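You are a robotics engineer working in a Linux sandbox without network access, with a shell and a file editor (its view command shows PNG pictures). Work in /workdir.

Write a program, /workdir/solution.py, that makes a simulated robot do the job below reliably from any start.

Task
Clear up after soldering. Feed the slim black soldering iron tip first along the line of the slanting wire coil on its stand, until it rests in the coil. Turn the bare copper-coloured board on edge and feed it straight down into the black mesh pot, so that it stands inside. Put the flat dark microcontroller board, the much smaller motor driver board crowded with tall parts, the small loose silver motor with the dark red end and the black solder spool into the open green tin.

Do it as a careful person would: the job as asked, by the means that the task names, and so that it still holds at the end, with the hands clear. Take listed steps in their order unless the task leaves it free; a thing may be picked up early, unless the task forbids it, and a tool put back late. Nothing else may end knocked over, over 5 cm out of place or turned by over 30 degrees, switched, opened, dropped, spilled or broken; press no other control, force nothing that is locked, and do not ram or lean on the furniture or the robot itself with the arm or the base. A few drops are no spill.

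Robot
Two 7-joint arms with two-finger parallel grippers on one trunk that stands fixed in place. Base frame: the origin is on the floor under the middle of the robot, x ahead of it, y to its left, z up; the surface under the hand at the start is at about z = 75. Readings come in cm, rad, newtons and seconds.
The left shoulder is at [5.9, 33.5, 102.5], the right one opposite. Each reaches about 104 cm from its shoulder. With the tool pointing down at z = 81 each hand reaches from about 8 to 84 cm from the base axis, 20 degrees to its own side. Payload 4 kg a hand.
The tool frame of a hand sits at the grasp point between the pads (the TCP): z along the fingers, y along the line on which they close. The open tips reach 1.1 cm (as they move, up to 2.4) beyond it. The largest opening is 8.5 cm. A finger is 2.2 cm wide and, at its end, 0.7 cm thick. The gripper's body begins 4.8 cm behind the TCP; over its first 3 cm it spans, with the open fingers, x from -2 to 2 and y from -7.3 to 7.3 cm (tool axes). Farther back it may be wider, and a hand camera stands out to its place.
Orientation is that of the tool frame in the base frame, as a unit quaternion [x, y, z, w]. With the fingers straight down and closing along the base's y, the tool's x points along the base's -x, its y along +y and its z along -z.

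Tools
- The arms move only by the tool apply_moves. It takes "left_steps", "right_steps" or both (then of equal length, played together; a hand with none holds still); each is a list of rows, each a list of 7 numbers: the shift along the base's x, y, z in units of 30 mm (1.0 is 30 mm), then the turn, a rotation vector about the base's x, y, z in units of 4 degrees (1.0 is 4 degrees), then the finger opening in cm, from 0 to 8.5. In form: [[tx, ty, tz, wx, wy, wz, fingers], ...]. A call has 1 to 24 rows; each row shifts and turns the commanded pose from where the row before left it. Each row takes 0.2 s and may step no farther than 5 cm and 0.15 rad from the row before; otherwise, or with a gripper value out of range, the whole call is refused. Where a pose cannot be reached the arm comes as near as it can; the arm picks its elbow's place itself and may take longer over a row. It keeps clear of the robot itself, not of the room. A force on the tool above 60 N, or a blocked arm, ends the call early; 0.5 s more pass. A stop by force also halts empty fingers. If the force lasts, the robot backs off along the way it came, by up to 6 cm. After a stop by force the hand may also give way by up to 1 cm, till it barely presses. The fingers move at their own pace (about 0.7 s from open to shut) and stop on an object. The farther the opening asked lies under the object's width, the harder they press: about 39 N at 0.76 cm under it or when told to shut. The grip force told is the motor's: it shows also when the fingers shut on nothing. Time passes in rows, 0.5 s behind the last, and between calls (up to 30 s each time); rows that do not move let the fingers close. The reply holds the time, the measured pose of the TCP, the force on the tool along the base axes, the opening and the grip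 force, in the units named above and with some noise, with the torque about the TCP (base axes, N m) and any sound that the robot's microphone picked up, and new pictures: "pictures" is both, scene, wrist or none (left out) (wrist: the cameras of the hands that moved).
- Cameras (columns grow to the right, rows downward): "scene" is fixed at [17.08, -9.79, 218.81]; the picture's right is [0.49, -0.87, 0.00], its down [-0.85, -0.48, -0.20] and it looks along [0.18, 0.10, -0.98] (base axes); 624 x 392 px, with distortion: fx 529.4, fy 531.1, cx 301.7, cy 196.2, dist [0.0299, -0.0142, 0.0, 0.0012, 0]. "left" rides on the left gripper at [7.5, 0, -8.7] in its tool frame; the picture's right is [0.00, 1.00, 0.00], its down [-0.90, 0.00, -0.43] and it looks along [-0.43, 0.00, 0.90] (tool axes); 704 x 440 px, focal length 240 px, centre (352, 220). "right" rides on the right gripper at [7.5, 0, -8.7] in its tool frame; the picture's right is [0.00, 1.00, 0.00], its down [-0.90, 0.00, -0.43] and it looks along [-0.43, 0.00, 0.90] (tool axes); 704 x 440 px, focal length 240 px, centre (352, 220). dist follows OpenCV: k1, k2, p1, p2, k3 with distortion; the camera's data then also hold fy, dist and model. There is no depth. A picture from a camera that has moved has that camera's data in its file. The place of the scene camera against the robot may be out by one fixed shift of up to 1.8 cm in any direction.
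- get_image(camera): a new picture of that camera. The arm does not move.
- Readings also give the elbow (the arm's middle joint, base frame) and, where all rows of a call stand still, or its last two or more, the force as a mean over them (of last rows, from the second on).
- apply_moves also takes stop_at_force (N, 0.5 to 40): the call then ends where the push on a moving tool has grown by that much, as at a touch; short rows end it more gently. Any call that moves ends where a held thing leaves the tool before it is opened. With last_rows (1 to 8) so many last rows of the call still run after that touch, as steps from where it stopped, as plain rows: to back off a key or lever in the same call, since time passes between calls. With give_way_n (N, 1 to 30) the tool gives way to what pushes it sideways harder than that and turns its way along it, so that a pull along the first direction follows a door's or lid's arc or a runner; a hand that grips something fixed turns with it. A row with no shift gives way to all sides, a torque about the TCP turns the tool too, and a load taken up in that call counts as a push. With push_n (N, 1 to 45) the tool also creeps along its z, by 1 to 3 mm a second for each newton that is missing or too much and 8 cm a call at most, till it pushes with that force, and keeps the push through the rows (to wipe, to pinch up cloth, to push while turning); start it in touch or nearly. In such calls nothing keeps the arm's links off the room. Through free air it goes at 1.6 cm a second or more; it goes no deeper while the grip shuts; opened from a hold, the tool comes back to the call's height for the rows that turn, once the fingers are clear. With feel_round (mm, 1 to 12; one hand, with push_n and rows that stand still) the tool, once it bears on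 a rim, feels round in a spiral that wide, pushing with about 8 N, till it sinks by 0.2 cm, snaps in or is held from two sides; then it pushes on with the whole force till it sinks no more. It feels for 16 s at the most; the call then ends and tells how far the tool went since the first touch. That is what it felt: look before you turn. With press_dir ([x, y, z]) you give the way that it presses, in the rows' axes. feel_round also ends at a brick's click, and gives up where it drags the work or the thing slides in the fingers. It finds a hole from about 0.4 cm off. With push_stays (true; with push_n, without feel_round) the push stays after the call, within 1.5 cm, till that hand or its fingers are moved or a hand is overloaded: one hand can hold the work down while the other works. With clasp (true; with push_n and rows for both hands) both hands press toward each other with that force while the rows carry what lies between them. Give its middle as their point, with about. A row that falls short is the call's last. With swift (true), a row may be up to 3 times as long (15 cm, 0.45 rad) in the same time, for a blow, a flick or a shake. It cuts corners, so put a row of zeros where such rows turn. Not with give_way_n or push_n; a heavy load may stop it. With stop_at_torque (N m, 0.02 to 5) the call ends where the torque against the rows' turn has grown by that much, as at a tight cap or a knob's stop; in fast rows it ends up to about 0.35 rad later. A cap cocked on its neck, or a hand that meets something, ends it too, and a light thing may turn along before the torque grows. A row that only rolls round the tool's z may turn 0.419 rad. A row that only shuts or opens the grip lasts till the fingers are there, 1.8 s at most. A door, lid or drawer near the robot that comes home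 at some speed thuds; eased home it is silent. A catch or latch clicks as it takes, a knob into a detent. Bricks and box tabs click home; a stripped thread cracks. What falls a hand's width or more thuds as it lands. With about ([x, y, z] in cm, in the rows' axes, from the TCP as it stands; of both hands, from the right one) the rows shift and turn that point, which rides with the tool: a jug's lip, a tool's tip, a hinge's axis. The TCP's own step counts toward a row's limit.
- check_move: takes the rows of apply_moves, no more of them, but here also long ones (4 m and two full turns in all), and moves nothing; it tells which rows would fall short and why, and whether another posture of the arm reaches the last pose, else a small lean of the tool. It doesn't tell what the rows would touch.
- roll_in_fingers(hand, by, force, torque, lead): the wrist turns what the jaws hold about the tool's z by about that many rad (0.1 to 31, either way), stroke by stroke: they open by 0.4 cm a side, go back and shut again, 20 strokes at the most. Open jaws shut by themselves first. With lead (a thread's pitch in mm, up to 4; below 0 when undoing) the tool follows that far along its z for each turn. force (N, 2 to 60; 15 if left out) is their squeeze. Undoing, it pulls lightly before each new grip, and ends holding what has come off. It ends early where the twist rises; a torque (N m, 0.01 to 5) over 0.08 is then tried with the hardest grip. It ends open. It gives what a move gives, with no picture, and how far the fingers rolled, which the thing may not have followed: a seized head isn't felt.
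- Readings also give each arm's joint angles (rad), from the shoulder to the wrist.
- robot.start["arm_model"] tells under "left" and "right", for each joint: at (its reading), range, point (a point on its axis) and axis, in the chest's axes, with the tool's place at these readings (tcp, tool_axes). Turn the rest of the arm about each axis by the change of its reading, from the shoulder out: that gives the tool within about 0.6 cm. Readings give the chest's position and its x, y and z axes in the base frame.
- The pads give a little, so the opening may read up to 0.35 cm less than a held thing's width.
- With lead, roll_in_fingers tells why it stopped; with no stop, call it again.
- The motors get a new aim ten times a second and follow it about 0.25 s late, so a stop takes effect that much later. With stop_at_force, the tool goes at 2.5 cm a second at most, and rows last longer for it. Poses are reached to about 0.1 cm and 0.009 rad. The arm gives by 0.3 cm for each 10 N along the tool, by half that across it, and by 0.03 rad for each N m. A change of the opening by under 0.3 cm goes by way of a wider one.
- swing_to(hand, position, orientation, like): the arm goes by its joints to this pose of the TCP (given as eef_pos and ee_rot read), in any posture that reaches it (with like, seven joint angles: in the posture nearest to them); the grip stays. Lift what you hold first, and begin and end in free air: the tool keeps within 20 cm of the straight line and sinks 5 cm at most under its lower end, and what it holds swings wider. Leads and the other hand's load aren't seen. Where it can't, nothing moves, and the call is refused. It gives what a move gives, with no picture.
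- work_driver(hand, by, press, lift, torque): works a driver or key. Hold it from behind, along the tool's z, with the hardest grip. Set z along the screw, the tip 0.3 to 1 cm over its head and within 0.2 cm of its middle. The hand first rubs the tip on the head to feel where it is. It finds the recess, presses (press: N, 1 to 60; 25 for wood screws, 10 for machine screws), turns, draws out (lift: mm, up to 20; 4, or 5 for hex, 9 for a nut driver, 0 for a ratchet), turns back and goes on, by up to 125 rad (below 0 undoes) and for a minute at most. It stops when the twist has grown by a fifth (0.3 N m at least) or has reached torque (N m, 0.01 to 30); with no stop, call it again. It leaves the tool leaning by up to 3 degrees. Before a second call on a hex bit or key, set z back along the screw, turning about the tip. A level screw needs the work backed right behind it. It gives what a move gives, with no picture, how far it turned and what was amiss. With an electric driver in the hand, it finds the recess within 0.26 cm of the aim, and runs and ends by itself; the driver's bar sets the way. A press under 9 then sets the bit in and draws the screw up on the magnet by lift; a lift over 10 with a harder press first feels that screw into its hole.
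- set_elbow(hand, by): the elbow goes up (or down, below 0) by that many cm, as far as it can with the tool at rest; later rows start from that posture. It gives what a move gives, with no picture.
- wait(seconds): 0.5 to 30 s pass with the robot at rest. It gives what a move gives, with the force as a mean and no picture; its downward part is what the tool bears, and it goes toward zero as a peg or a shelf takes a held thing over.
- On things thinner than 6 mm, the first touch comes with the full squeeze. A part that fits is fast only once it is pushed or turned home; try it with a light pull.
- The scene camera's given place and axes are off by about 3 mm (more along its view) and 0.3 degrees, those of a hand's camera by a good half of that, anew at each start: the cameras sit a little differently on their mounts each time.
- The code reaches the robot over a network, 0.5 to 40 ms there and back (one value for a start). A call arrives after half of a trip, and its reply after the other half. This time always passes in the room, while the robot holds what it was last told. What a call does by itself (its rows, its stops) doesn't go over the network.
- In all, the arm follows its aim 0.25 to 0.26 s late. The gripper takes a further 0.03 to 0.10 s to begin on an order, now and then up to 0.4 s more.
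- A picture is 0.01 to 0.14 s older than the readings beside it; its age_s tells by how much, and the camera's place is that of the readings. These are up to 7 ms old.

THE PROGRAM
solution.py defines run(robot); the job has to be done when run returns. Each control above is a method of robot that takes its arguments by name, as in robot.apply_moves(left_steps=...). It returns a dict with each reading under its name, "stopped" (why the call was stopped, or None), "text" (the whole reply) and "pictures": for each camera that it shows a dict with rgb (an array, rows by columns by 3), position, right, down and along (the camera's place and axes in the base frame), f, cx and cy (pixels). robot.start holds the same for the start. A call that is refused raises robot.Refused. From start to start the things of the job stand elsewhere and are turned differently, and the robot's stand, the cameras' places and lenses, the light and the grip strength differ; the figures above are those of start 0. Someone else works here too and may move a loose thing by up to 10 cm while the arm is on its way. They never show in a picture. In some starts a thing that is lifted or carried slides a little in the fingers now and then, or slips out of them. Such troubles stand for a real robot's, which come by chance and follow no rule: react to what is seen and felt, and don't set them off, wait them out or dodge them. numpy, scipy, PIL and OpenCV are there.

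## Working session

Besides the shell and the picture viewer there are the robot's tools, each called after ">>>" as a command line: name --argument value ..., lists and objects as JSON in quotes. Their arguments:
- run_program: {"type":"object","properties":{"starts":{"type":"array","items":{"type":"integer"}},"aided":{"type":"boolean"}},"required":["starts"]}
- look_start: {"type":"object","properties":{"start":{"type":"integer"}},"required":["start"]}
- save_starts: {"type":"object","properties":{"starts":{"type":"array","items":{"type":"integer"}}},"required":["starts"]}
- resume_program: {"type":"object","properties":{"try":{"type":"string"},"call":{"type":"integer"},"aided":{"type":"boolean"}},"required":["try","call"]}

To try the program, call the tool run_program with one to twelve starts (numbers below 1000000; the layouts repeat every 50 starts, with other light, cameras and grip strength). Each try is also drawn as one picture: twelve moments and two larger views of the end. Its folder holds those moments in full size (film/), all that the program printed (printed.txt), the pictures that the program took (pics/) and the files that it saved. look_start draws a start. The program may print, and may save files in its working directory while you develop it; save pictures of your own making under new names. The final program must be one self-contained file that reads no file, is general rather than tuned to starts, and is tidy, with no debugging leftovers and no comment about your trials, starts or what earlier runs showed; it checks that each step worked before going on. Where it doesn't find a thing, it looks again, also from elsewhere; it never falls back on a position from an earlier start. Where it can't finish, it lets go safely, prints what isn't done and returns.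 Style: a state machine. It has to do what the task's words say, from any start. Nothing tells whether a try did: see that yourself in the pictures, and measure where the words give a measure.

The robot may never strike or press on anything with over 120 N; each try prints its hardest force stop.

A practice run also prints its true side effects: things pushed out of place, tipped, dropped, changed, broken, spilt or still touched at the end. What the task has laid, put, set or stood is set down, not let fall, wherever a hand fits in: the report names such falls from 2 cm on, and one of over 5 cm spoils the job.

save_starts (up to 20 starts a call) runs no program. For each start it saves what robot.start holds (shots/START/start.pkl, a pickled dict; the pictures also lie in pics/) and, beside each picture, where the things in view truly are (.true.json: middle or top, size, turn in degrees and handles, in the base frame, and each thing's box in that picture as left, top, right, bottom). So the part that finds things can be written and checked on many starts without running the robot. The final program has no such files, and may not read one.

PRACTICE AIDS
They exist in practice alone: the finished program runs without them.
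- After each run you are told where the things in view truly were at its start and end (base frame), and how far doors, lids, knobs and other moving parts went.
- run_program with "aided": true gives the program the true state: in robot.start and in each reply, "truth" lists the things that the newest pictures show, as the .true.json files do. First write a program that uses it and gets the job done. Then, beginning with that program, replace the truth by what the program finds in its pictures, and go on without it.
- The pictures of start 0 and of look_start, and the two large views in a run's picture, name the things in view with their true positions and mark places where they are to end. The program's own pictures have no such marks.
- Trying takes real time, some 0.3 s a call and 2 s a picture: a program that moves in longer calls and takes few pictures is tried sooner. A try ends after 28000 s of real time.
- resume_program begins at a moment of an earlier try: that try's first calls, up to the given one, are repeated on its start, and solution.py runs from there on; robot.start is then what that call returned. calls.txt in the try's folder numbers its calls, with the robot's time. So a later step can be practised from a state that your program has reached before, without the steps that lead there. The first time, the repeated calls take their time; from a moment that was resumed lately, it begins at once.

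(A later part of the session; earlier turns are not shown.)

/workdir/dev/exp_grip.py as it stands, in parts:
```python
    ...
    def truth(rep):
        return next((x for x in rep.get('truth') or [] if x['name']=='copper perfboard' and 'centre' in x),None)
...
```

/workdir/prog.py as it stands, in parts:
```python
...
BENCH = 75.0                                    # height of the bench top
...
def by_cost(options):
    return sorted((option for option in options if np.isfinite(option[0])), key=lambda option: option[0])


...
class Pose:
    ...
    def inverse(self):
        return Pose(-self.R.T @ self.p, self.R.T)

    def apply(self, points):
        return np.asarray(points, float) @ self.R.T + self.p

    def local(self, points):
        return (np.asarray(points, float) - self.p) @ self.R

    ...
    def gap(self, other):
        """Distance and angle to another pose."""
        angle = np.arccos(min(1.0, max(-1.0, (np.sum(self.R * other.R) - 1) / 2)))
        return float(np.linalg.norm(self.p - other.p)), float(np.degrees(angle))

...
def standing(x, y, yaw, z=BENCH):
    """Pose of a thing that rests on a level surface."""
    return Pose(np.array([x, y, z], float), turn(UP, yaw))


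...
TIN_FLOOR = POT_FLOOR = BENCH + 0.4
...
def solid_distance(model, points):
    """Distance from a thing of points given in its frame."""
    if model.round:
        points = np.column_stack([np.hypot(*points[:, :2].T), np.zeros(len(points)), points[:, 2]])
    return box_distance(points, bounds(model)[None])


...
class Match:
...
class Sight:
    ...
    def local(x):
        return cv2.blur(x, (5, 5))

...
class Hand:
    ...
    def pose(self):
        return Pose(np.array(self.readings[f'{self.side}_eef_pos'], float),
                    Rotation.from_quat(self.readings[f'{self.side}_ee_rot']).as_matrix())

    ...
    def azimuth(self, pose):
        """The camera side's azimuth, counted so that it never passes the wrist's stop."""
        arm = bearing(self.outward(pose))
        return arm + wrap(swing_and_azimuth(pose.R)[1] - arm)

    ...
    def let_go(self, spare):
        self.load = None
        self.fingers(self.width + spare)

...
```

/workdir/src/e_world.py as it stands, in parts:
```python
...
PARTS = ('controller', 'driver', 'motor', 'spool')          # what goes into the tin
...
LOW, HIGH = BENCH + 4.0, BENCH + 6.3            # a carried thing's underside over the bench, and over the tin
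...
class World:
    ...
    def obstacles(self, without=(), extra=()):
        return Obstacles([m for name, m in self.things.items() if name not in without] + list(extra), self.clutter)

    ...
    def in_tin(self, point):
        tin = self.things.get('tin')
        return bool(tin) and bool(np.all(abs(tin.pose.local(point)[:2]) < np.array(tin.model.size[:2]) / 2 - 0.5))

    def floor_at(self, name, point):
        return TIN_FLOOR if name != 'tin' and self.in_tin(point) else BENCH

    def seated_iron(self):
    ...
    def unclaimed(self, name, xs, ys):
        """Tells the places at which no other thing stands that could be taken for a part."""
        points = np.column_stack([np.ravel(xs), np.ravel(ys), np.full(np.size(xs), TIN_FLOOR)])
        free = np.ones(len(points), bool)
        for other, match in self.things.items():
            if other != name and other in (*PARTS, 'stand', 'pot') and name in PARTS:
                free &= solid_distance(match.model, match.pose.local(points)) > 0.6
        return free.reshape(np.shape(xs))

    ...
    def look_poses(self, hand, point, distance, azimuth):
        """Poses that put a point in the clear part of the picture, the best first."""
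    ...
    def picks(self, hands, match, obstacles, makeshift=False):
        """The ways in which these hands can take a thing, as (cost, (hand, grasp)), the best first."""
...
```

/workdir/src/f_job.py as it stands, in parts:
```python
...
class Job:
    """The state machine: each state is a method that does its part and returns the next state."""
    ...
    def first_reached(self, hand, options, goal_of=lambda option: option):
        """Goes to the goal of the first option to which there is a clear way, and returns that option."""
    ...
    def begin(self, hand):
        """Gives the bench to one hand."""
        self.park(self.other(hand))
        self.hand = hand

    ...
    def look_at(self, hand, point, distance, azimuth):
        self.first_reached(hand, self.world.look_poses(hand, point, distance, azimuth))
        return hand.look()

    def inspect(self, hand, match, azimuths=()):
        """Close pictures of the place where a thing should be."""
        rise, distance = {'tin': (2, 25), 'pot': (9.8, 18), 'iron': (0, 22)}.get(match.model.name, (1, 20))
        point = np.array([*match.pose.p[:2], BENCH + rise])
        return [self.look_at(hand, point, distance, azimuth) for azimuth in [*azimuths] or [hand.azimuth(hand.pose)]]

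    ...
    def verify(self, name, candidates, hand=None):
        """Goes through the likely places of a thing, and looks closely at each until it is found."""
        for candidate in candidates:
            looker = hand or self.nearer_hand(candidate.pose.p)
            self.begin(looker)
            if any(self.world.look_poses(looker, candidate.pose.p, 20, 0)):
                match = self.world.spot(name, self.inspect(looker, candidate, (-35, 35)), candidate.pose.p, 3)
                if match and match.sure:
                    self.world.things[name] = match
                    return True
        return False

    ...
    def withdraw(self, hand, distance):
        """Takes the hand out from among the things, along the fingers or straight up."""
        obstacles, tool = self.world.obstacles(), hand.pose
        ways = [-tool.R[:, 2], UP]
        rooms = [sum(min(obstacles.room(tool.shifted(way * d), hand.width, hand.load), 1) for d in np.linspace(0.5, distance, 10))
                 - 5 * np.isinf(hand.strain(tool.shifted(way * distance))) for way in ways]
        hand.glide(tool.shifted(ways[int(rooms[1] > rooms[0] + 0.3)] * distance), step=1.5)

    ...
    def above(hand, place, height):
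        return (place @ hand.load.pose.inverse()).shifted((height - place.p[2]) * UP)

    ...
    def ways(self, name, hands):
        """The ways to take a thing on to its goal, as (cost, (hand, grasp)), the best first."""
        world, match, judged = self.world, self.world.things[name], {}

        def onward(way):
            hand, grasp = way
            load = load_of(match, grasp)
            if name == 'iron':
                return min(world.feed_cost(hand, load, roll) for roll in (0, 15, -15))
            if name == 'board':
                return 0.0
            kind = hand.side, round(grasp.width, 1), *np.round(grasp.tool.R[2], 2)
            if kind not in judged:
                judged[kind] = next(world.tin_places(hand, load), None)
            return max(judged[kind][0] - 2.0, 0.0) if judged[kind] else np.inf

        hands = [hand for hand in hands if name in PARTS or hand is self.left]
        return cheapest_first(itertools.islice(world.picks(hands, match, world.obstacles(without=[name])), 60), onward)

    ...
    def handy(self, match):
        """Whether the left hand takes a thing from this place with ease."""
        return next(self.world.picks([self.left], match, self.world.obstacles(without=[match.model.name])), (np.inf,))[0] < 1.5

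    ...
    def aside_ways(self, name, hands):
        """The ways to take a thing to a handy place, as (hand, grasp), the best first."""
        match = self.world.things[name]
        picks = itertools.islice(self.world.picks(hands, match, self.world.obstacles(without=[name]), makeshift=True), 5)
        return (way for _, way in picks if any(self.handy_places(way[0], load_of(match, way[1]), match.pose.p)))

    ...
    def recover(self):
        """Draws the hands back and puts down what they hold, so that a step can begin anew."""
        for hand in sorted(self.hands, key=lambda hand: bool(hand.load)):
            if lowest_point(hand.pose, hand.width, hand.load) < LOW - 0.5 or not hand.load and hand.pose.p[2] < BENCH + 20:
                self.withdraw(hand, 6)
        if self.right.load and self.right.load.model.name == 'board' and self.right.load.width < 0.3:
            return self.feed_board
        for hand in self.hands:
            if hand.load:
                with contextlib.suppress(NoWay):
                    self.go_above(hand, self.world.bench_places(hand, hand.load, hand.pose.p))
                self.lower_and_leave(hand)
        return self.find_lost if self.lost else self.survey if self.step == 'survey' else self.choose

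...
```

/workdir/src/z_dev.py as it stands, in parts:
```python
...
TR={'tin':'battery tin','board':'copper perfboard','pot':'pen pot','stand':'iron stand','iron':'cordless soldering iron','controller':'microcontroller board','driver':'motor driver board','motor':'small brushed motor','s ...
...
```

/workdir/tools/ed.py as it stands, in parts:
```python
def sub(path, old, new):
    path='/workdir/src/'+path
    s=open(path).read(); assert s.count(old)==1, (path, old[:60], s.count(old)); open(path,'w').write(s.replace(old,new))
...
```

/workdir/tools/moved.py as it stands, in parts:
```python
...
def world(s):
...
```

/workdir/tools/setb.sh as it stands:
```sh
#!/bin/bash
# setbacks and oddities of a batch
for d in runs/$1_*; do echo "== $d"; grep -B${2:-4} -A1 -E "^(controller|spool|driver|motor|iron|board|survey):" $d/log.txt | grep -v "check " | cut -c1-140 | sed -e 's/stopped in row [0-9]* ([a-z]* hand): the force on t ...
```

View /workdir/v/pp.png

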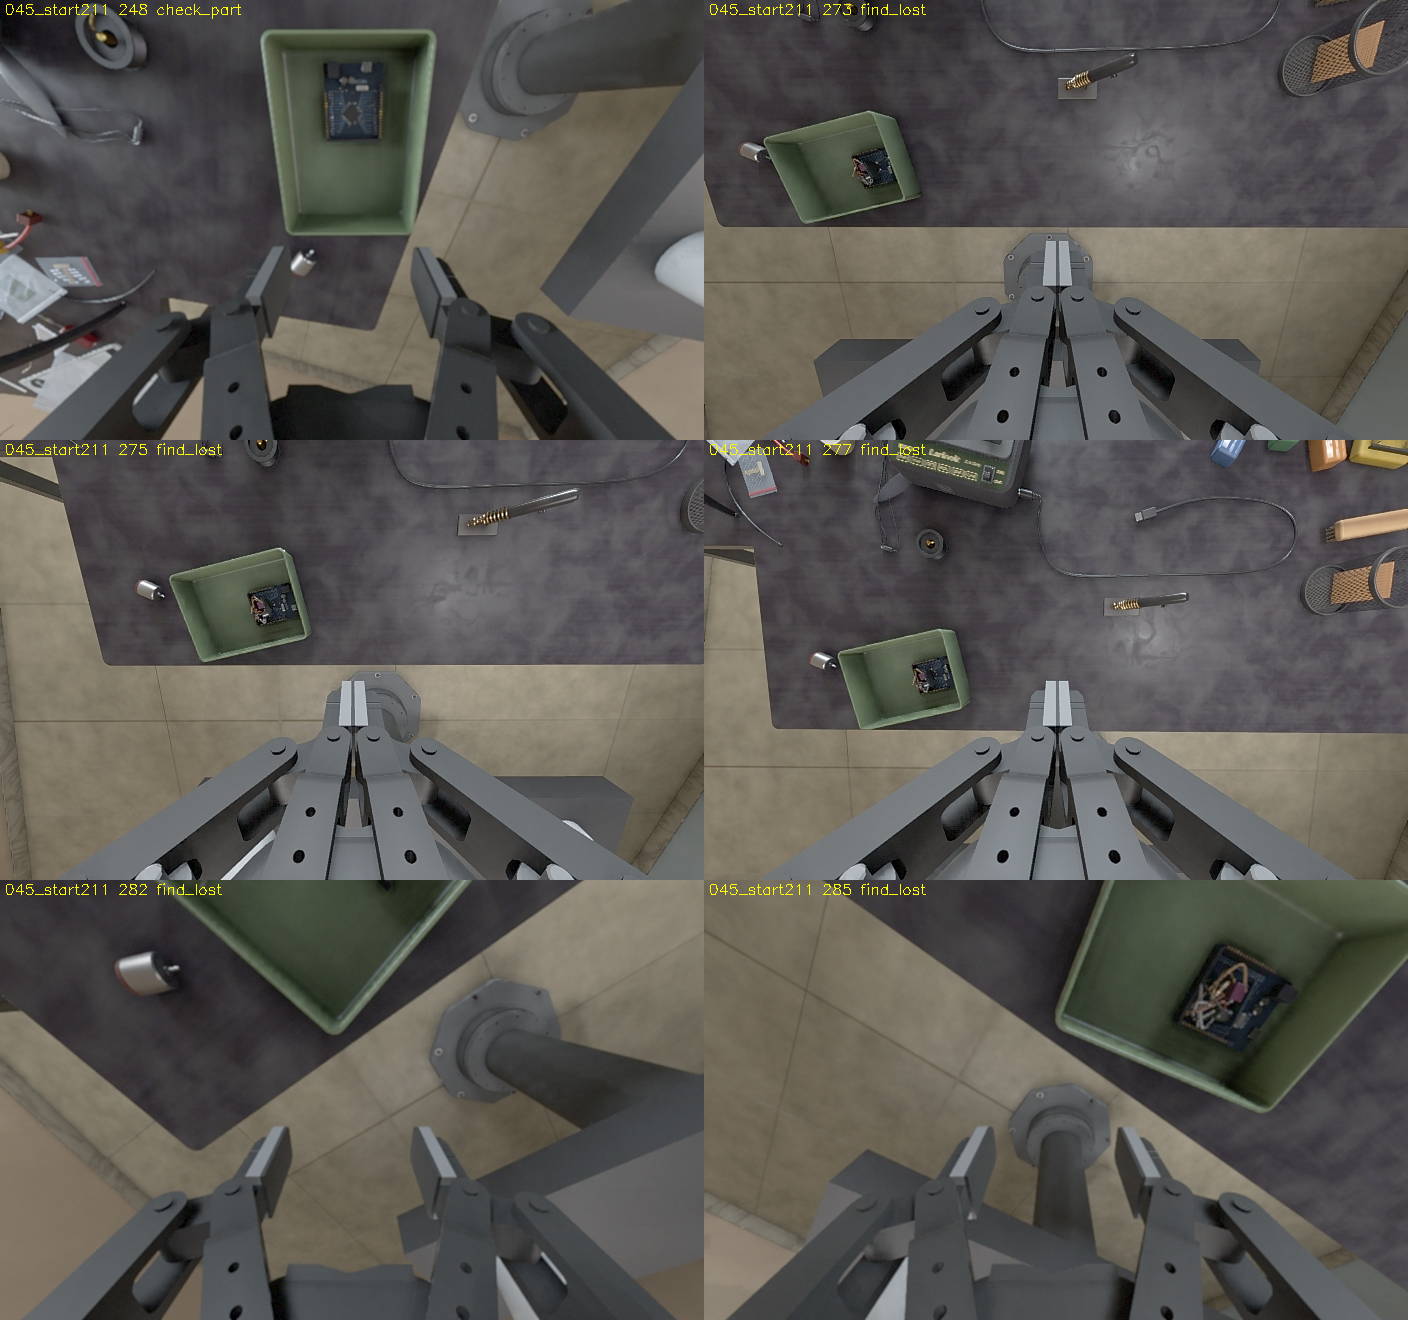

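```bash
cd /workdir; cat tools/ed.py; cat > /tmp/e1.py <<'E'
from tools.ed import *
W='src/e_world.py'; J='src/f_job.py'
sub(W,'''    def floor_at(self, name, point):
        return TIN_FLOOR if name != 'tin' and self.in_tin(point) else BENCH
''','''    def base(self, name):
        """The flat controller in the tin, if this part may have fallen onto it."""
        base = self.things.get('controller')
        return base if base and name in self.fallen & set(PARTS[1:]) and self.in_tin(base.pose.p) else None

    def floor_at(self, name, point):
        base = self.base(name)
        if base and solid_distance(base.model, base.pose.local([[*point[:2], TIN_FLOOR]])) < 0.3:
            return TIN_FLOOR + 0.9
        return TIN_FLOOR if name != 'tin' and self.in_tin(point) else BENCH

    def surroundings(self, match):
        """What a hand that takes a thing has to keep clear of: all but the thing and what it lies on."""
        return self.obstacles(without=[match.model.name, *['controller'] * int(match.pose.p[2] > TIN_FLOOR + 0.5)])
''')
sub(W,'''            if other != name and other in (*PARTS, 'stand', 'pot') and name in PARTS:''','''            if other != name and other in (*PARTS, 'stand', 'pot') and name in PARTS and match is not self.base(name):''')
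sub(J,'''world.picks(hands, match, world.obstacles(without=[name])), 60)''','''world.picks(hands, match, world.surroundings(match)), 60)''')
sub(J,'''match, self.world.obstacles(without=[match.model.name])), (np.inf,))[0] < 1.5''','''match, self.world.surroundings(match)), (np.inf,))[0] < 1.5''')
sub(J,'''self.world.picks(hands, match, self.world.obstacles(without=[name]), makeshift=True), 5)''','''self.world.picks(hands, match, self.world.surroundings(match), makeshift=True), 5)''')
sub(J,'''            if any(self.world.look_poses(looker, candidate.pose.p, 20, 0)):
                match''','''            with contextlib.suppress(NoWay):
                match''')
E
python3 -c "exec(open('/tmp/e1.py').read())" && cp src/z_dev.py /tmp/z_dev_plain.py && cat >> src/z_dev.py <<'E'
DROPS=True
if DROPS:
    _pp=Job.place_part; _dropped=set(); _init=Job.__init__
    def init(self,robot):
        _init(self,robot); self.done={'iron','board'}; self.reviews=5; self.review=self.finish
    Job.__init__=init
    def drop(self):
        hand=self.hand; name=self.subject; w=self.world
        if name in _dropped or name=='controller': return _pp(self)
        _dropped.add(name); rng=np.random.default_rng(int(w.things['tin'].pose.p[0]*1000)+len(_dropped))
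        tin=w.things['tin'].pose; target=tin.apply([rng.uniform(-5.5,-1.5),rng.uniform(-3,3),0])
        places=[p for _,p in by_cost((hand.pose.gap(standing(*target[:2],y)@hand.load.pose.inverse())[1],standing(*target[:2],y)) for y in range(0,360,30))]
        self.first_reached(hand,places,lambda p:self.above(hand,p,HIGH+1))
        load=hand.load; hand.let_go(1.5); self.withdraw(hand,4)
        self.begin(self.left); h=self.left; az=h.azimuth(h.pose)*0.5
        self.inspect(h,w.things['tin'],(-35,35))
        for dx,dy in ((-5,-3.5),(5,-3.5),(5,3.5),(-5,3.5)):
            try: self.look_at(h,tin.apply([dx,dy,1]),20,0)
            except Trouble: pass
        t=self.robot.truth[TR[name]]; print('DROPPED',name,t['centre'],t['yaw'],t.get('tilt'),tin.local(t['centre']).round(1))
        self.inspect(h,Match(load.model,standing(*t['centre'][:2],0),1),(-35,35))
        w.things[name]=Match(load.model,standing(*t['centre'][:2],t['yaw'],TIN_FLOOR),1); self.done.add(name)
        return self.choose
    Job.place_part=drop
E
./build.sh
```

```text
def sub(path, old, new):
    path='/workdir/src/'+path
    s=open(path).read(); assert s.count(old)==1, (path, old[:60], s.count(old)); open(path,'w').write(s.replace(old,new))
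def between(path, a, b, new):
    path='/workdir/src/'+path
    s=open(path).read(); assert s.count(a)==1,(path,a,s.count(a)); i=s.index(a); j=s.index(b,i+1) if b else len(s); open(path,'w').write(s[:i]+new+s[j:])
Traceback (most recent call last):
  File "<string>", line 1, in <module>
    exec(open('/tmp/e1.py').read())
    ~~~~^^^^^^^^^^^^^^^^^^^^^^^^^^^
  File "<string>", line 3, in <module>
  File "/workdir/tools/ed.py", line 4, in sub
    s=open(path).read(); assert s.count(old)==1, (path, old[:60], s.count(old)); open(path,'w').write(s.replace(old,new))
      ~~~~^^^^^^
FileNotFoundError: [Errno 2] No such file or directory: '/workdir/src/src/e_world.py'
```

```bash
cd /workdir; sed -i "s#W='src/e_world.py'; J='src/f_job.py'#W='e_world.py'; J='f_job.py'#" /tmp/e1.py
python3 -c "exec(open('/tmp/e1.py').read())" && cp src/z_dev.py dev/z_dev_plain.py && cat >> src/z_dev.py <<'E'
DROPS=True
if DROPS:
    _pp=Job.place_part; _dropped=set(); _init=Job.__init__
    def init(self,robot):
        _init(self,robot); self.done={'iron','board'}; self.reviews=5; self.review=self.finish
    Job.__init__=init
    def drop(self):
        hand=self.hand; name=self.subject; w=self.world
        if name in _dropped or name=='controller': return _pp(self)
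        _dropped.add(name); rng=np.random.default_rng(int(w.things['tin'].pose.p[0]*1000)+len(_dropped))
        tin=w.things['tin'].pose; target=tin.apply([rng.uniform(-5.5,-1.5),rng.uniform(-3,3),0])
        places=[p for _,p in by_cost((hand.pose.gap(standing(*target[:2],y)@hand.load.pose.inverse())[1],standing(*target[:2],y)) for y in range(0,360,30))]
        self.first_reached(hand,places,lambda p:self.above(hand,p,HIGH+1))
        load=hand.load; hand.let_go(1.5); self.withdraw(hand,4)
        self.begin(self.left); h=self.left; az=h.azimuth(h.pose)*0.5
        self.inspect(h,w.things['tin'],(-35,35))
        for dx,dy in ((-5,-3.5),(5,-3.5),(5,3.5),(-5,3.5)):
            try: self.look_at(h,tin.apply([dx,dy,1]),20,0)
            except Trouble: pass
        t=self.robot.truth[TR[name]]; print('DROPPED',name,t['centre'],t['yaw'],t.get('tilt'),tin.local(t['centre']).round(1))
        self.inspect(h,Match(load.model,standing(*t['centre'][:2],0),1),(-35,35))
        w.things[name]=Match(load.model,standing(*t['centre'][:2],t['yaw'],TIN_FLOOR),1); self.done.add(name)
        return self.choose
    Job.place_part=drop
E
./build.sh; grep -c DROPS solution.py
```

```text
2
```

>>> run_program --starts '[301,303,305,308,312,315]' --aided true

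```text
start 301: the program ran to its end; ended at 337 s after 269 calls; force stops 0; side effects: driver board was dropped, not set down; dc motor was dropped, not set down; solder spool was dropped, not set down; motor driver board was let fall 6 cm into its place; small brushed motor was let fall 7 cm into its place; solder spool was let fall 6 cm into its place; picture: runs/046_start301/film.png
truly, at the start (base frame, cm): cordless soldering iron middle [48.8, -8.8, 75.6], turned -90.0 degrees; iron stand coil top [67.0, -6.0, 76.2], turned -90.0 degrees; copper perfboard middle [55.6, -17.6, 75.1], turned 149.0 degrees; pen pot top [56.5, -51.2, 75.4], turned 82.0 degrees; microcontroller board middle [47.9, 20.7, 75.7], turned 171.0 degrees; battery tin top [64.9, 14.1, 75.4], turned 86.0 degrees; motor driver board middle [63.2, 1.5, 76.4], turned 173.0 degrees; small brushed motor middle [54.8, 35.1, 76.2], turned -60.0 degrees; solder spool middle [48.2, 28.9, 76.7], turned 39.0 degrees; battery tin middle [64.9, 14.1, 77.5], turned 86.0 degrees; iron stand middle [67.0, -8.0, 78.2], turned -90.0 degrees; earphone splitter middle [76.6, 32.4, 75.3], turned 165.0 degrees; round data plug middle [84.2, 8.2, 77.1], turned -14.0 degrees
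truly, at the end (base frame, cm): cordless soldering iron middle [48.8, -8.8, 75.6], turned -90.0 degrees; iron stand coil top [67.0, -6.0, 76.2], turned -90.0 degrees; copper perfboard middle [55.6, -17.6, 75.1], turned 149.0 degrees; pen pot top [56.5, -51.2, 75.4], turned 82.0 degrees; microcontroller board middle [64.8, 10.0, 76.1], turned 176.0 degrees; battery tin top [64.9, 14.1, 75.4], turned 86.0 degrees; motor driver board middle [65.4, 10.7, 77.1], turned 122.0 degrees; small brushed motor middle [64.0, 8.3, 76.9], turned -102.0 degrees; solder spool middle [60.8, 13.2, 77.8], turned 27.0 degrees; pen pot middle [56.5, -51.2, 79.9], turned 82.0 degrees
truly, parts that move: front left motor turns from 0 (shut) to 360 (open) degrees: 0 at the start, 0 to 0 on the way, 0 at the end; transmitter power switch slides from 0 (shut) to 8 (open) mm: 0 at the start, 0 to 0 on the way, 0 at the end; yaw trim slider slides from -8 (shut) to 8 (open) mm: -0 at the start, -0 to -0 on the way, -0 at the end; roll trim slider slides from -8 (shut) to 8 (open) mm: -0 at the start, -0 to -0 on the way, -0 at the end; pitch stick turns from 0 (shut) to 24 (open) degrees: 0 at the start, 0 to 0 on the way, 0 at the end; sprung minus contact slides from 0 (shut) to 5 (open) mm: -0 at the start, -0 to -0 on the way, -0 at the end; kitchen scale tare button slides from 0 (shut) to 2 (open) mm: -0 at the start, -0 to -0 on the way, -0 at the end; iron power switch slides from 0 (shut) to 6 (open) mm: 0 at the start, 0 to 0 on the way, 0 at the end
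setbacks {} done 6 cpu 97

start 303: the program ran to its end; ended at 300 s after 251 calls; force stops 0; side effects: driver board was dropped, not set down; dc motor was dropped, not set down; solder spool was dropped, not set down; motor driver board was let fall 7 cm into its place; small brushed motor was let fall 7 cm into its place; solder spool was let fall 6 cm into its place; picture: runs/046_start303/film.png
truly, at the start (base frame, cm): cordless soldering iron middle [43.8, -3.8, 75.6], turned -90.0 degrees; iron stand coil top [62.0, -1.0, 76.2], turned -90.0 degrees; copper perfboard middle [60.7, -15.5, 75.1], turned -29.0 degrees; pen pot top [57.4, -51.8, 75.4], turned -91.0 degrees; microcontroller board middle [50.9, 10.8, 75.7], turned -136.0 degrees; battery tin top [50.4, 26.8, 75.4], turned -22.0 degrees; motor driver board middle [69.1, 20.5, 76.4], turned -77.0 degrees; small brushed motor middle [44.5, 53.4, 76.2], turned 104.0 degrees; solder spool middle [42.4, 46.3, 76.7], turned -88.0 degrees; anticlockwise propeller middle [68.9, 63.5, 98.0], turned -90.0 degrees; front left motor middle [68.9, 63.5, 94.8], turned to 0.0 degrees (shut 0.0, open 360.0); battery tin middle [50.4, 26.8, 77.5], turned -22.0 degrees; iron power switch middle [40.8, -3.0, 75.3], slid to 0.0 (shut 0.0, open 0.6); earphone splitter middle [71.6, 37.4, 75.3], turned 165.0 degrees; iron stand middle [62.0, -3.0, 78.2], turned -90.0 degrees; clockwise propeller middle [89.1, 38.4, 98.0], turned -90.0 degrees
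truly, at the end (base frame, cm): cordless soldering iron middle [43.8, -3.8, 75.6], turned -90.0 degrees; iron stand coil top [62.0, -1.0, 76.2], turned -90.0 degrees; copper perfboard middle [60.7, -15.5, 75.1], turned -29.0 degrees; pen pot top [57.4, -51.8, 75.4], turned -91.0 degrees; microcontroller board middle [54.5, 25.3, 76.1], turned -113.0 degrees; battery tin top [50.4, 26.8, 75.4], turned -22.0 degrees; motor driver board middle [54.6, 24.5, 77.1], turned -98.0 degrees; small brushed motor middle [47.6, 32.0, 76.5], turned -95.0 degrees; solder spool middle [48.5, 26.6, 77.1], turned -110.0 degrees; pen pot middle [57.4, -51.8, 79.9], turned -91.0 degrees; battery tin middle [50.4, 26.8, 77.5], turned -22.0 degrees; anticlockwise propeller middle [68.9, 63.5, 98.0], turned -90.0 degrees; front left motor middle [68.9, 63.5, 94.8], turned to 0.0 degrees (shut 0.0, open 360.0)
truly, parts that move: front left motor turns from 0 (shut) to 360 (open) degrees: 0 at the start, 0 to 0 on the way, 0 at the end; iron power switch slides from 0 (shut) to 6 (open) mm: 0 at the start, 0 to 0 on the way, 0 at the end; front right motor turns from 0 (shut) to 360 (open) degrees: -0 at the start, -0 to -0 on the way, -0 at the end; transmitter power switch slides from 0 (shut) to 8 (open) mm: 0 at the start, 0 to 0 on the way, 0 at the end; roll trim slider slides from -8 (shut) to 8 (open) mm: -0 at the start, -0 to -0 on the way, -0 at the end; pitch stick turns from 0 (shut) to 24 (open) degrees: 0 at the start, 0 to 0 on the way, 0 at the end; kitchen scale tare button slides from 0 (shut) to 2 (open) mm: -0 at the start, -0 to -0 on the way, -0 at the end; sprung minus contact slides from 0 (shut) to 5 (open) mm: -0 at the start, -0 to -0 on the way, -0 at the end
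setbacks {} done 6 cpu 85

start 305: the program ran to its end; ended at 342 s after 262 calls; force stops 0; side effects: dc motor was dropped, not set down; solder spool was dropped, not set down; small brushed motor was let fall 7 cm into its place; solder spool was let fall 5 cm into its place; picture: runs/046_start305/film.png
truly, at the start (base frame, cm): cordless soldering iron middle [43.8, -8.8, 75.6], turned -90.0 degrees; iron stand coil top [62.0, -6.0, 76.2], turned -90.0 degrees; copper perfboard middle [43.5, -37.1, 75.1], turned -178.0 degrees; pen pot top [51.7, -27.7, 75.4], turned -87.0 degrees; microcontroller board middle [43.7, -2.7, 75.7], turned 57.0 degrees; battery tin top [55.9, 18.0, 75.4], turned 165.0 degrees; motor driver board middle [55.5, 0.6, 76.4], turned -29.0 degrees; small brushed motor middle [47.0, 39.8, 76.2], turned 64.0 degrees; solder spool middle [53.8, 36.9, 76.7], turned -91.0 degrees; battery tin middle [55.9, 18.0, 77.5], turned 165.0 degrees; pen pot middle [51.7, -27.7, 79.9], turned -87.0 degrees; earphone splitter middle [71.6, 32.4, 75.3], turned 165.0 degrees; iron stand middle [62.0, -8.0, 78.2], turned -90.0 degrees; anticlockwise propeller middle [68.9, 58.5, 98.0], turned -90.0 degrees; front left motor middle [68.9, 58.5, 94.8], turned to 0.0 degrees (shut 0.0, open 360.0); round data plug middle [79.2, 8.2, 77.1], turned -14.0 degrees
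truly, at the end (base frame, cm): cordless soldering iron middle [43.8, -8.8, 75.6], turned -90.0 degrees; iron stand coil top [62.0, -6.0, 76.2], turned -90.0 degrees; copper perfboard middle [43.5, -37.1, 75.1], turned -178.0 degrees; pen pot top [51.7, -27.7, 75.4], turned -87.0 degrees; microcontroller board middle [59.5, 17.4, 76.1], turned 76.0 degrees; battery tin top [55.9, 18.0, 75.4], turned 165.0 degrees; motor driver board middle [54.1, 14.1, 76.8], turned 162.0 degrees; small brushed motor middle [62.5, 21.5, 76.5], turned -105.0 degrees; solder spool middle [58.1, 19.3, 78.3], turned -93.0 degrees; pen pot middle [51.7, -27.7, 79.9], turned -87.0 degrees; battery tin middle [55.9, 18.0, 77.5], turned 165.0 degrees
truly, parts that move: front left motor turns from 0 (shut) to 360 (open) degrees: 0 at the start, 0 to 0 on the way, 0 at the end; transmitter power switch slides from 0 (shut) to 8 (open) mm: 0 at the start, 0 to 0 on the way, 0 at the end; roll trim slider slides from -8 (shut) to 8 (open) mm: -0 at the start, -0 to -0 on the way, -0 at the end; pitch stick turns from 0 (shut) to 24 (open) degrees: 0 at the start, 0 to 0 on the way, 0 at the end; roll gimbal turns from 0 (shut) to 24 (open) degrees: -0 at the start, -0 to -0 on the way, -0 at the end; kitchen scale tare button slides from 0 (shut) to 2 (open) mm: -0 at the start, -0 to -0 on the way, -0 at the end; sprung minus contact slides from 0 (shut) to 5 (open) mm: -0 at the start, -0 to -0 on the way, -0 at the end; iron power switch slides from 0 (shut) to 6 (open) mm: 0 at the start, 0 to 0 on the way, 0 at the end
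setbacks {'driver': 1} done 6 cpu 98

start 308: the program ran to its end; ended at 548 s after 463 calls; force stops 0; side effects: driver board was dropped, not set down; solder spool was dropped, not set down; motor driver board was let fall 6 cm into its place; small brushed motor was let fall 4 cm into its place; solder spool was let fall 6 cm into its place; picture: runs/046_start308/film.png
truly, at the start (base frame, cm): cordless soldering iron middle [43.8, -8.8, 75.6], turned -90.0 degrees; iron stand coil top [62.0, -6.0, 76.2], turned -90.0 degrees; copper perfboard middle [44.7, -33.4, 75.1], turned 11.0 degrees; pen pot top [52.9, -41.6, 75.4], turned -97.0 degrees; microcontroller board middle [49.3, 1.7, 75.7], turned -108.0 degrees; battery tin top [55.0, 22.0, 75.4], turned -90.0 degrees; motor driver board middle [69.7, 15.0, 76.4], turned 6.0 degrees; small brushed motor middle [45.4, 13.7, 76.2], turned -160.0 degrees; solder spool middle [54.3, 35.3, 76.7], turned -85.0 degrees; battery tin middle [55.0, 22.0, 77.5], turned -90.0 degrees; iron stand middle [62.0, -8.0, 78.2], turned -90.0 degrees; pen pot middle [52.9, -41.6, 79.9], turned -97.0 degrees; data cable middle [72.6, -16.2, 75.3]
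truly, at the end (base frame, cm): cordless soldering iron middle [43.8, -8.8, 75.6], turned -90.0 degrees; iron stand coil top [62.0, -6.0, 76.2], turned -90.0 degrees; copper perfboard middle [44.7, -33.4, 75.1], turned 11.0 degrees; pen pot top [52.9, -41.6, 75.4], turned -97.0 degrees; microcontroller board middle [55.5, 17.9, 76.1], turned 179.0 degrees; battery tin top [55.0, 22.0, 75.4], turned -90.0 degrees; motor driver board middle [56.4, 19.4, 77.1], turned -1.0 degrees; small brushed motor middle [41.1, 16.7, 76.3], turned -108.0 degrees; solder spool middle [51.1, 17.0, 77.8], turned -101.0 degrees; pen pot middle [52.9, -41.6, 79.9], turned -97.0 degrees; battery tin middle [55.0, 22.0, 77.5], turned -90.0 degrees
truly, parts that move: front right motor turns from 0 (shut) to 360 (open) degrees: -0 at the start, -0 to -0 on the way, -0 at the end; front left motor turns from 0 (shut) to 360 (open) degrees: 0 at the start, 0 to 0 on the way, 0 at the end; transmitter power switch slides from 0 (shut) to 8 (open) mm: 0 at the start, 0 to 0 on the way, 0 at the end; roll trim slider slides from -8 (shut) to 8 (open) mm: -0 at the start, -0 to -0 on the way, -0 at the end; pitch stick turns from 0 (shut) to 24 (open) degrees: 0 at the start, 0 to 0 on the way, 0 at the end; roll gimbal turns from 0 (shut) to 24 (open) degrees: -0 at the start, -0 to -0 on the way, -0 at the end; kitchen scale tare button slides from 0 (shut) to 2 (open) mm: -0 at the start, -0 to -0 on the way, -0 at the end; sprung minus contact slides from 0 (shut) to 5 (open) mm: -0 at the start, -0 to -0 on the way, -0 at the end
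setbacks {'controller': 1, 'motor': 9} done 5 cpu 113

start 312: the program ran to its end; ended at 366 s after 275 calls; force stops 0; side effects: driver board was dropped, not set down; dc motor was dropped, not set down; motor driver board was let fall 7 cm into its place; small brushed motor was let fall 6 cm into its place; solder spool was let fall 4 cm into its place; picture: runs/046_start312/film.png
truly, at the start (base frame, cm): cordless soldering iron middle [38.8, -13.8, 75.6], turned -90.0 degrees; iron stand coil top [57.0, -11.0, 76.2], turned -90.0 degrees; copper perfboard middle [54.9, -30.1, 75.1], turned 21.0 degrees; pen pot top [55.8, -46.9, 75.4], turned 176.0 degrees; microcontroller board middle [38.3, 1.9, 75.7], turned 156.0 degrees; battery tin top [44.5, 18.0, 75.4], turned -138.0 degrees; motor driver board middle [59.2, 6.0, 76.4], turned 160.0 degrees; small brushed motor middle [51.4, 48.0, 76.2], turned 162.0 degrees; solder spool middle [52.8, 34.0, 76.7], turned -154.0 degrees; battery tin middle [44.5, 18.0, 77.5], turned -138.0 degrees; iron stand middle [57.0, -13.0, 78.2], turned -90.0 degrees; data cable middle [67.6, -21.2, 75.3]; anticlockwise propeller middle [63.9, 53.5, 98.0], turned -90.0 degrees; front left motor middle [63.9, 53.5, 94.8], turned to 0.0 degrees (shut 0.0, open 360.0); usb plug middle [72.3, -16.2, 75.4], turned 17.0 degrees; pen pot middle [55.8, -46.9, 79.9], turned 176.0 degrees
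truly, at the end (base frame, cm): cordless soldering iron middle [38.8, -13.8, 75.6], turned -90.0 degrees; iron stand coil top [57.0, -11.0, 76.2], turned -90.0 degrees; copper perfboard middle [54.9, -30.1, 75.1], turned 21.0 degrees; pen pot top [55.8, -46.9, 75.4], turned 176.0 degrees; microcontroller board middle [41.5, 15.4, 76.1], turned -48.0 degrees; battery tin top [44.5, 18.0, 75.4], turned -138.0 degrees; motor driver board middle [40.7, 14.3, 77.1], turned 164.0 degrees; small brushed motor middle [41.9, 17.0, 76.9], turned 139.0 degrees; solder spool middle [41.1, 16.6, 79.9], turned -152.0 degrees; anticlockwise propeller middle [63.9, 53.5, 98.0], turned -90.0 degrees; front left motor middle [63.9, 53.5, 94.8], turned to 0.0 degrees (shut 0.0, open 360.0); pen pot middle [55.8, -46.9, 79.9], turned 176.0 degrees; battery tin middle [44.5, 18.0, 77.5], turned -138.0 degrees; bench brush middle [70.0, -51.0, 76.4], turned -80.0 degrees; iron stand middle [57.0, -13.0, 78.2], turned -90.0 degrees
truly, parts that move: front left motor turns from 0 (shut) to 360 (open) degrees: 0 at the start, 0 to 0 on the way, 0 at the end; front right motor turns from 0 (shut) to 360 (open) degrees: -0 at the start, -0 to -0 on the way, -0 at the end; pitch stick turns from 0 (shut) to 24 (open) degrees: 0 at the start, 0 to 0 on the way, 0 at the end; transmitter power switch slides from 0 (shut) to 8 (open) mm: 0 at the start, 0 to 0 on the way, 0 at the end; yaw trim slider slides from -8 (shut) to 8 (open) mm: -0 at the start, -0 to -0 on the way, -0 at the end; kitchen scale tare button slides from 0 (shut) to 2 (open) mm: -0 at the start, -0 to -0 on the way, -0 at the end; sprung minus contact slides from 0 (shut) to 5 (open) mm: -0 at the start, -0 to -0 on the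 way, -0 at the end; roll trim slider slides from -8 (shut) to 8 (open) mm: -0 at the start, -0 to -0 on the way, -0 at the end
setbacks {} done 6 cpu 97

start 315: the program ran to its end; ended at 300 s after 255 calls; force stops 0; side effects: driver board was dropped, not set down; dc motor was dropped, not set down; solder spool was dropped, not set down; motor driver board was let fall 6 cm into its place; small brushed motor was let fall 6 cm into its place; solder spool was let fall 7 cm into its place; picture: runs/046_start315/film.png
truly, at the start (base frame, cm): cordless soldering iron middle [48.8, -3.8, 75.6], turned -90.0 degrees; iron stand coil top [67.0, -1.0, 76.2], turned -90.0 degrees; copper perfboard middle [51.5, -11.2, 75.1], turned -2.0 degrees; pen pot top [56.9, -30.2, 75.4], turned 19.0 degrees; microcontroller board middle [48.8, 1.9, 75.7], turned -89.0 degrees; battery tin top [52.4, 33.1, 75.4], turned 4.0 degrees; motor driver board middle [68.9, 14.8, 76.4], turned -137.0 degrees; small brushed motor middle [56.8, 56.0, 76.2], turned 130.0 degrees; solder spool middle [47.6, 52.9, 76.7], turned 118.0 degrees; battery tin middle [52.4, 33.1, 77.5], turned 4.0 degrees; iron stand middle [67.0, -3.0, 78.2], turned -90.0 degrees; pen pot middle [56.9, -30.2, 79.9], turned 19.0 degrees; data cable middle [77.6, -11.2, 75.3]
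truly, at the end (base frame, cm): cordless soldering iron middle [48.8, -3.8, 75.6], turned -90.0 degrees; iron stand coil top [67.0, -1.0, 76.2], turned -90.0 degrees; copper perfboard middle [51.5, -11.2, 75.1], turned -2.0 degrees; pen pot top [56.9, -30.2, 75.4], turned 19.0 degrees; microcontroller board middle [48.7, 32.7, 76.1], turned -86.0 degrees; battery tin top [52.4, 33.1, 75.4], turned 4.0 degrees; motor driver board middle [47.4, 33.7, 76.9], turned -161.0 degrees; small brushed motor middle [48.2, 31.3, 77.1], turned 133.0 degrees; solder spool middle [57.0, 33.2, 76.6], turned 89.0 degrees; battery tin middle [52.4, 33.1, 77.5], turned 4.0 degrees; pen pot middle [56.9, -30.2, 79.9], turned 19.0 degrees; anticlockwise propeller middle [73.9, 63.5, 98.0], turned -90.0 degrees; front left motor middle [73.9, 63.5, 94.8], turned to 0.0 degrees (shut 0.0, open 360.0)
truly, parts that move: front left motor turns from 0 (shut) to 360 (open) degrees: 0 at the start, 0 to 0 on the way, 0 at the end; front right motor turns from 0 (shut) to 360 (open) degrees: -0 at the start, -0 to -0 on the way, -0 at the end; transmitter power switch slides from 0 (shut) to 8 (open) mm: 0 at the start, 0 to 0 on the way, 0 at the end; roll trim slider slides from -8 (shut) to 8 (open) mm: -0 at the start, -0 to -0 on the way, -0 at the end; pitch stick turns from 0 (shut) to 24 (open) degrees: 0 at the start, 0 to 0 on the way, 0 at the end; sprung minus contact slides from 0 (shut) to 5 (open) mm: -0 at the start, -0 to -0 on the way, -0 at the end; kitchen scale tare button slides from 0 (shut) to 2 (open) mm: -0 at the start, -0 to -0 on the way, -0 at the end; roll gimbal turns from 0 (shut) to 24 (open) degrees: -0 at the start, -0 to -0 on the way, -0 at the end
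setbacks {} done 6 cpu 81
```

```bash
cd /workdir; grep -H DROPPED runs/046_*/log.txt | cut -c1-150; ls runs/046_start301; tools/setb.sh 046 3 | cut -c1-170 | head -90
```

```text
runs/046_start301/log.txt:DROPPED driver [64.7, 10.9, 77.1] 108.0 0 [-3.3 -0.   2.1]
runs/046_start301/log.txt:DROPPED motor [64.0, 8.3, 76.9] -102.0 158 [-5.9  0.5  1.9]
runs/046_start301/log.txt:DROPPED spool [60.8, 13.2, 77.8] 27.0 22 [-1.2  4.   2.8]
runs/046_start303/log.txt:DROPPED driver [53.6, 25.9, 77.1] -106.0 0 [-3.3 -0.4  2.1]
runs/046_start303/log.txt:DROPPED motor [47.6, 32.0, 76.5] -95.0 112 [ 4.6 -3.8  1.5]
runs/046_start303/log.txt:DROPPED spool [48.5, 26.6, 77.1] -110.0 0 [1.7 0.8 2.1]
runs/046_start305/log.txt:DROPPED motor [61.6, 21.1, 76.5] -103.0 112 [-4.8 -4.3  1.5]
runs/046_start305/log.txt:DROPPED spool [58.1, 19.3, 78.3] -93.0 0 [-1.9 -1.6  3.3]
runs/046_start308/log.txt:DROPPED driver [56.1, 19.2, 77.1] 0.0 0 [-2.9 -1.3  2.1]
runs/046_start308/log.txt:DROPPED spool [51.1, 17.0, 77.8] -101.0 22 [-5.1  3.8  2.8]
runs/046_start312/log.txt:DROPPED driver [40.9, 14.9, 77.1] 168.0 0 [-4.8  0.   2.1]
runs/046_start312/log.txt:DROPPED motor [41.9, 17.0, 76.9] 139.0 22 [-2.7  0.9  1.9]
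runs/046_start312/log.txt:DROPPED spool [41.1, 16.6, 79.9] -152.0 7 [-3.5  1.2  4.9]
runs/046_start315/log.txt:DROPPED driver [47.9, 33.6, 76.9] -151.0 92 [-4.5  0.8  1.9]
runs/046_start315/log.txt:DROPPED motor [48.4, 31.3, 77.1] 140.0 69 [-4.2 -1.5  2.1]
runs/046_start315/log.txt:DROPPED spool [57.0, 33.2, 76.6] 89.0 156 [ 4.6 -0.3  1.6]
calls.txt
clutter.pkl
film
film.png
log.txt
log00.pkl
log01.pkl
log02.pkl
log03.pkl
pics
printed.txt
qs.pkl
snaps.pkl
solution.py
== runs/046_start301

== runs/046_start303

== runs/046_start305
   [137] HELD driver off [ -1.36 -10.86   6.89] -0.2 w 0.0 z 81.9
   [137] 193.1 left stopped in row 6 (left hand): the held thing left the tool;  p[56.7, 8.47, 84.42] F[1.2, 2.8, 0.2] w0.0
   [138] HELD driver off [ -1.77 -10.84   6.8 ] -0.0 w 0.0 z 81.8
driver: the driver left the fingers
[138] recover driver/driver t=194.3 cpu=75

== runs/046_start308
[112] place_part controller/controller t=155.8 cpu=67
   [114] HELD controller off [1.12 3.19 3.9 ] -0.1 w 0.01 z 78.9
   [114] 161.1 left stopped in row 12 (left hand): the held thing left the tool; p[53.66, 5.17, 81.14] F[-0.3, 0.2, 0.1] w0.01
controller: the controller left the fingers
[115] recover controller/controller t=162.2 cpu=69
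--
   [210] fingers left 1.10 w2.2 g40.4 F[-0.1, -0.5, -0.5] p[44.56 13.56 78.25] z[ 0.32  0.11 -0.94] az-71
   [211] HELD motor off [-4.02  2.75  3.14] 90.0 w 0.0 z 79.0
   [211] 280.7 left stopped in row 7 (left hand): the held thing left the tool;  p[43.19, 13.16, 82.23] F[-0.7, 0.2, -0.4] w0.0
motor: the motor left the fingers
[212] recover motor/motor t=281.8 cpu=85
--
   [308] spot r2.5 v1 motor#7 0.48 seen 0.97 [82.53 51.54 75.  ] -76 err [41.43 34.84] 31.9
   [315] fingers left 1.10 w1.11 g0.1 F[0.1, 0.4, 0.1] p[81.7  50.45 78.6 ] z[ 0.3   0.42 -0.86] az18
   [316] fingers left 4.20 w4.22 g0.1 F[-0.2, 0.0, -0.4] p[81.7  50.45 78.6 ] z[ 0.3   0.42 -0.86] az18
motor: the fingers missed the motor
[316] recover motor/motor t=382.7 cpu=95
--
   [323] spot r2.5 v1 motor#7 0.50 seen 0.97 [82.47 51.88 75.  ] -74 err [41.37 35.18] 34.1
   [329] fingers left 1.10 w1.13 g0.0 F[0.6, -0.7, -0.2] p[81.81 51.24 78.19] z[ 0.34  0.28 -0.9 ] az18
   [330] fingers left 4.20 w4.25 g0.1 F[-0.2, -0.1, 0.1] p[81.81 51.24 78.19] z[ 0.34  0.28 -0.9 ] az18
motor: the fingers missed the motor
[330] recover motor/motor t=399.3 cpu=98
--
   [337] spot r2.5 v1 motor#7 0.46 seen 0.97 [82.23 51.48 75.  ] -77 err [41.13 34.78] 30.9
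   [342] fingers left 1.10 w1.12 g0.1 F[0.2, -0.1, 0.6] p[81.15 50.2  78.34] z[ 0.44  0.45 -0.78] az19
   [343] fingers left 4.20 w4.23 g0.1 F[0.1, 0.8, -0.1] p[81.15 50.2  78.34] z[ 0.44  0.45 -0.78] az19
motor: the fingers missed the motor
[343] recover motor/motor t=414.7 cpu=99
--
   [350] spot r2.5 v1 motor#7 0.50 seen 0.97 [82.5  51.81 75.  ] -76 err [41.4  35.11] 31.8
   [359] fingers left 1.10 w1.11 g0.0 F[0.1, 0.2, 0.0] p[81.77 51.27 78.14] z[ 0.34  0.27 -0.9 ] az16
   [360] fingers left 4.20 w4.22 g0.0 F[0.1, 0.0, 0.2] p[81.77 51.27 78.14] z[ 0.34  0.27 -0.9 ] az16
motor: the fingers missed the motor
[360] recover motor/motor t=433.7 cpu=101
--
   [367] spot r2.5 v1 motor#7 0.51 seen 0.95 [82.5  51.83 75.  ] -73 err [41.4  35.13] 34.8
   [373] fingers left 1.10 w1.08 g0.0 F[1.0, -0.2, 0.3] p[81.75 51.21 78.16] z[ 0.34  0.28 -0.9 ] az19
   [374] fingers left 3.30 w3.3 g0.1 F[0.1, 0.0, -0.2] p[81.75 51.21 78.16] z[ 0.34  0.28 -0.9 ] az19
motor: the fingers missed the motor
[374] recover motor/motor t=449.1 cpu=103
--
   [381] spot r2.5 v1 motor#7 0.50 seen 0.97 [82.22 51.47 75.  ] -77 err [41.12 34.77] 30.8
   [388] fingers left 1.10 w1.13 g0.1 F[-1.0, -0.8, -1.1] p[81.09 50.11 78.32] z[ 0.43  0.45 -0.78] az19
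   [389] fingers left 4.20 w4.23 g0.1 F[-0.3, -1.2, -0.3] p[81.09 50.12 78.33] z[ 0.43  0.45 -0.78] az19
motor: the fingers missed the motor
[389] recover motor/motor t=466.6 cpu=105
--
   [396] spot r2.5 v1 motor#7 0.50 seen 0.97 [82.2  51.46 75.  ] -76 err [41.1  34.76] 31.5
   [401] fingers left 1.10 w1.13 g0.0 F[-0.8, -0.4, 0.2] p[80.89 50.21 78.38] z[ 0.43  0.46 -0.78] az20
   [402] fingers left 4.20 w4.23 g0.0 F[0.2, 0.9, 1.0] p[80.89 50.21 78.39] z[ 0.43  0.46 -0.78] az20
motor: the fingers missed the motor
[402] recover motor/motor t=481.6 cpu=107
--
   [409] spot r2.5 v1 motor#7 0.49 seen 0.97 [82.19 51.46 75.  ] -77 err [41.09 34.76] 31.3
   [416] fingers left 1.10 w1.13 g0.1 F[-1.1, -0.5, -0.6] p[81.08 50.12 78.3 ] z[ 0.43  0.45 -0.78] az19
   [417] fingers left 4.20 w4.27 g0.0 F[0.5, -0.5, 0.0] p[81.08 50.12 78.3 ] z[ 0.43  0.45 -0.78] az19
motor: the fingers missed the motor
[417] recover motor/motor t=498.5 cpu=109

== runs/046_start312

== runs/046_start315
```

```bash
cd /workdir; sed -n '/^\[212\]/,/^\[316\]/p' runs/046_start308/log.txt | grep -v "check " | cut -c1-150 | head -50; python3 - <<'E'
import pickle,glob
for f in sorted(glob.glob('runs/046_start308/log*.pkl')):
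    print([ (x['n']) for x in pickle.load(open(f,'rb')) if 200<x['n']<320])
E
```

```text
[212] recover motor/motor t=281.8 cpu=85
[213] find_lost motor/motor t=283.8 cpu=85
   [226] spot r3 v2 motor#7 0.16 seen 0.99 [41.38 16.76 75.  ] 105 err [0.28 0.06] -146.8
   [302] spot r3 v2 motor#7 0.51 seen 0.99 [82.18 51.82 75.  ] -77 err [41.08 35.12] 30.9
[302] take_part motor/motor t=366.3 cpu=94
   [305] spot r2.5 v1 motor#7 0.50 seen 0.97 [82.31 51.51 75.  ] -77 err [41.21 34.81] 31.2
   [308] spot r2.5 v1 motor#7 0.48 seen 0.97 [82.53 51.54 75.  ] -76 err [41.43 34.84] 31.9
   [315] fingers left 1.10 w1.11 g0.1 F[0.1, 0.4, 0.1] p[81.7  50.45 78.6 ] z[ 0.3   0.42 -0.86] az18
   [316] fingers left 4.20 w4.22 g0.1 F[-0.2, 0.0, -0.4] p[81.7  50.45 78.6 ] z[ 0.3   0.42 -0.86] az18
motor: the fingers missed the motor
[316] recover motor/motor t=382.7 cpu=95
[]
[]
[203, 216, 218, 220, 223, 226, 229, 231, 233, 235, 237, 239, 241]
[243, 245, 247, 249, 251, 253, 255, 257, 259, 264, 266, 268, 270, 272, 274, 276, 278, 280, 282, 284, 286, 288, 290, 292, 294]
[299, 302, 305, 308]
[]
```

```bash
cd /workdir; python3 -m tools.pp 046_start308:216,223,226,302 2>&1 | cut -c1-150 | head
```

```text
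(no output)
```

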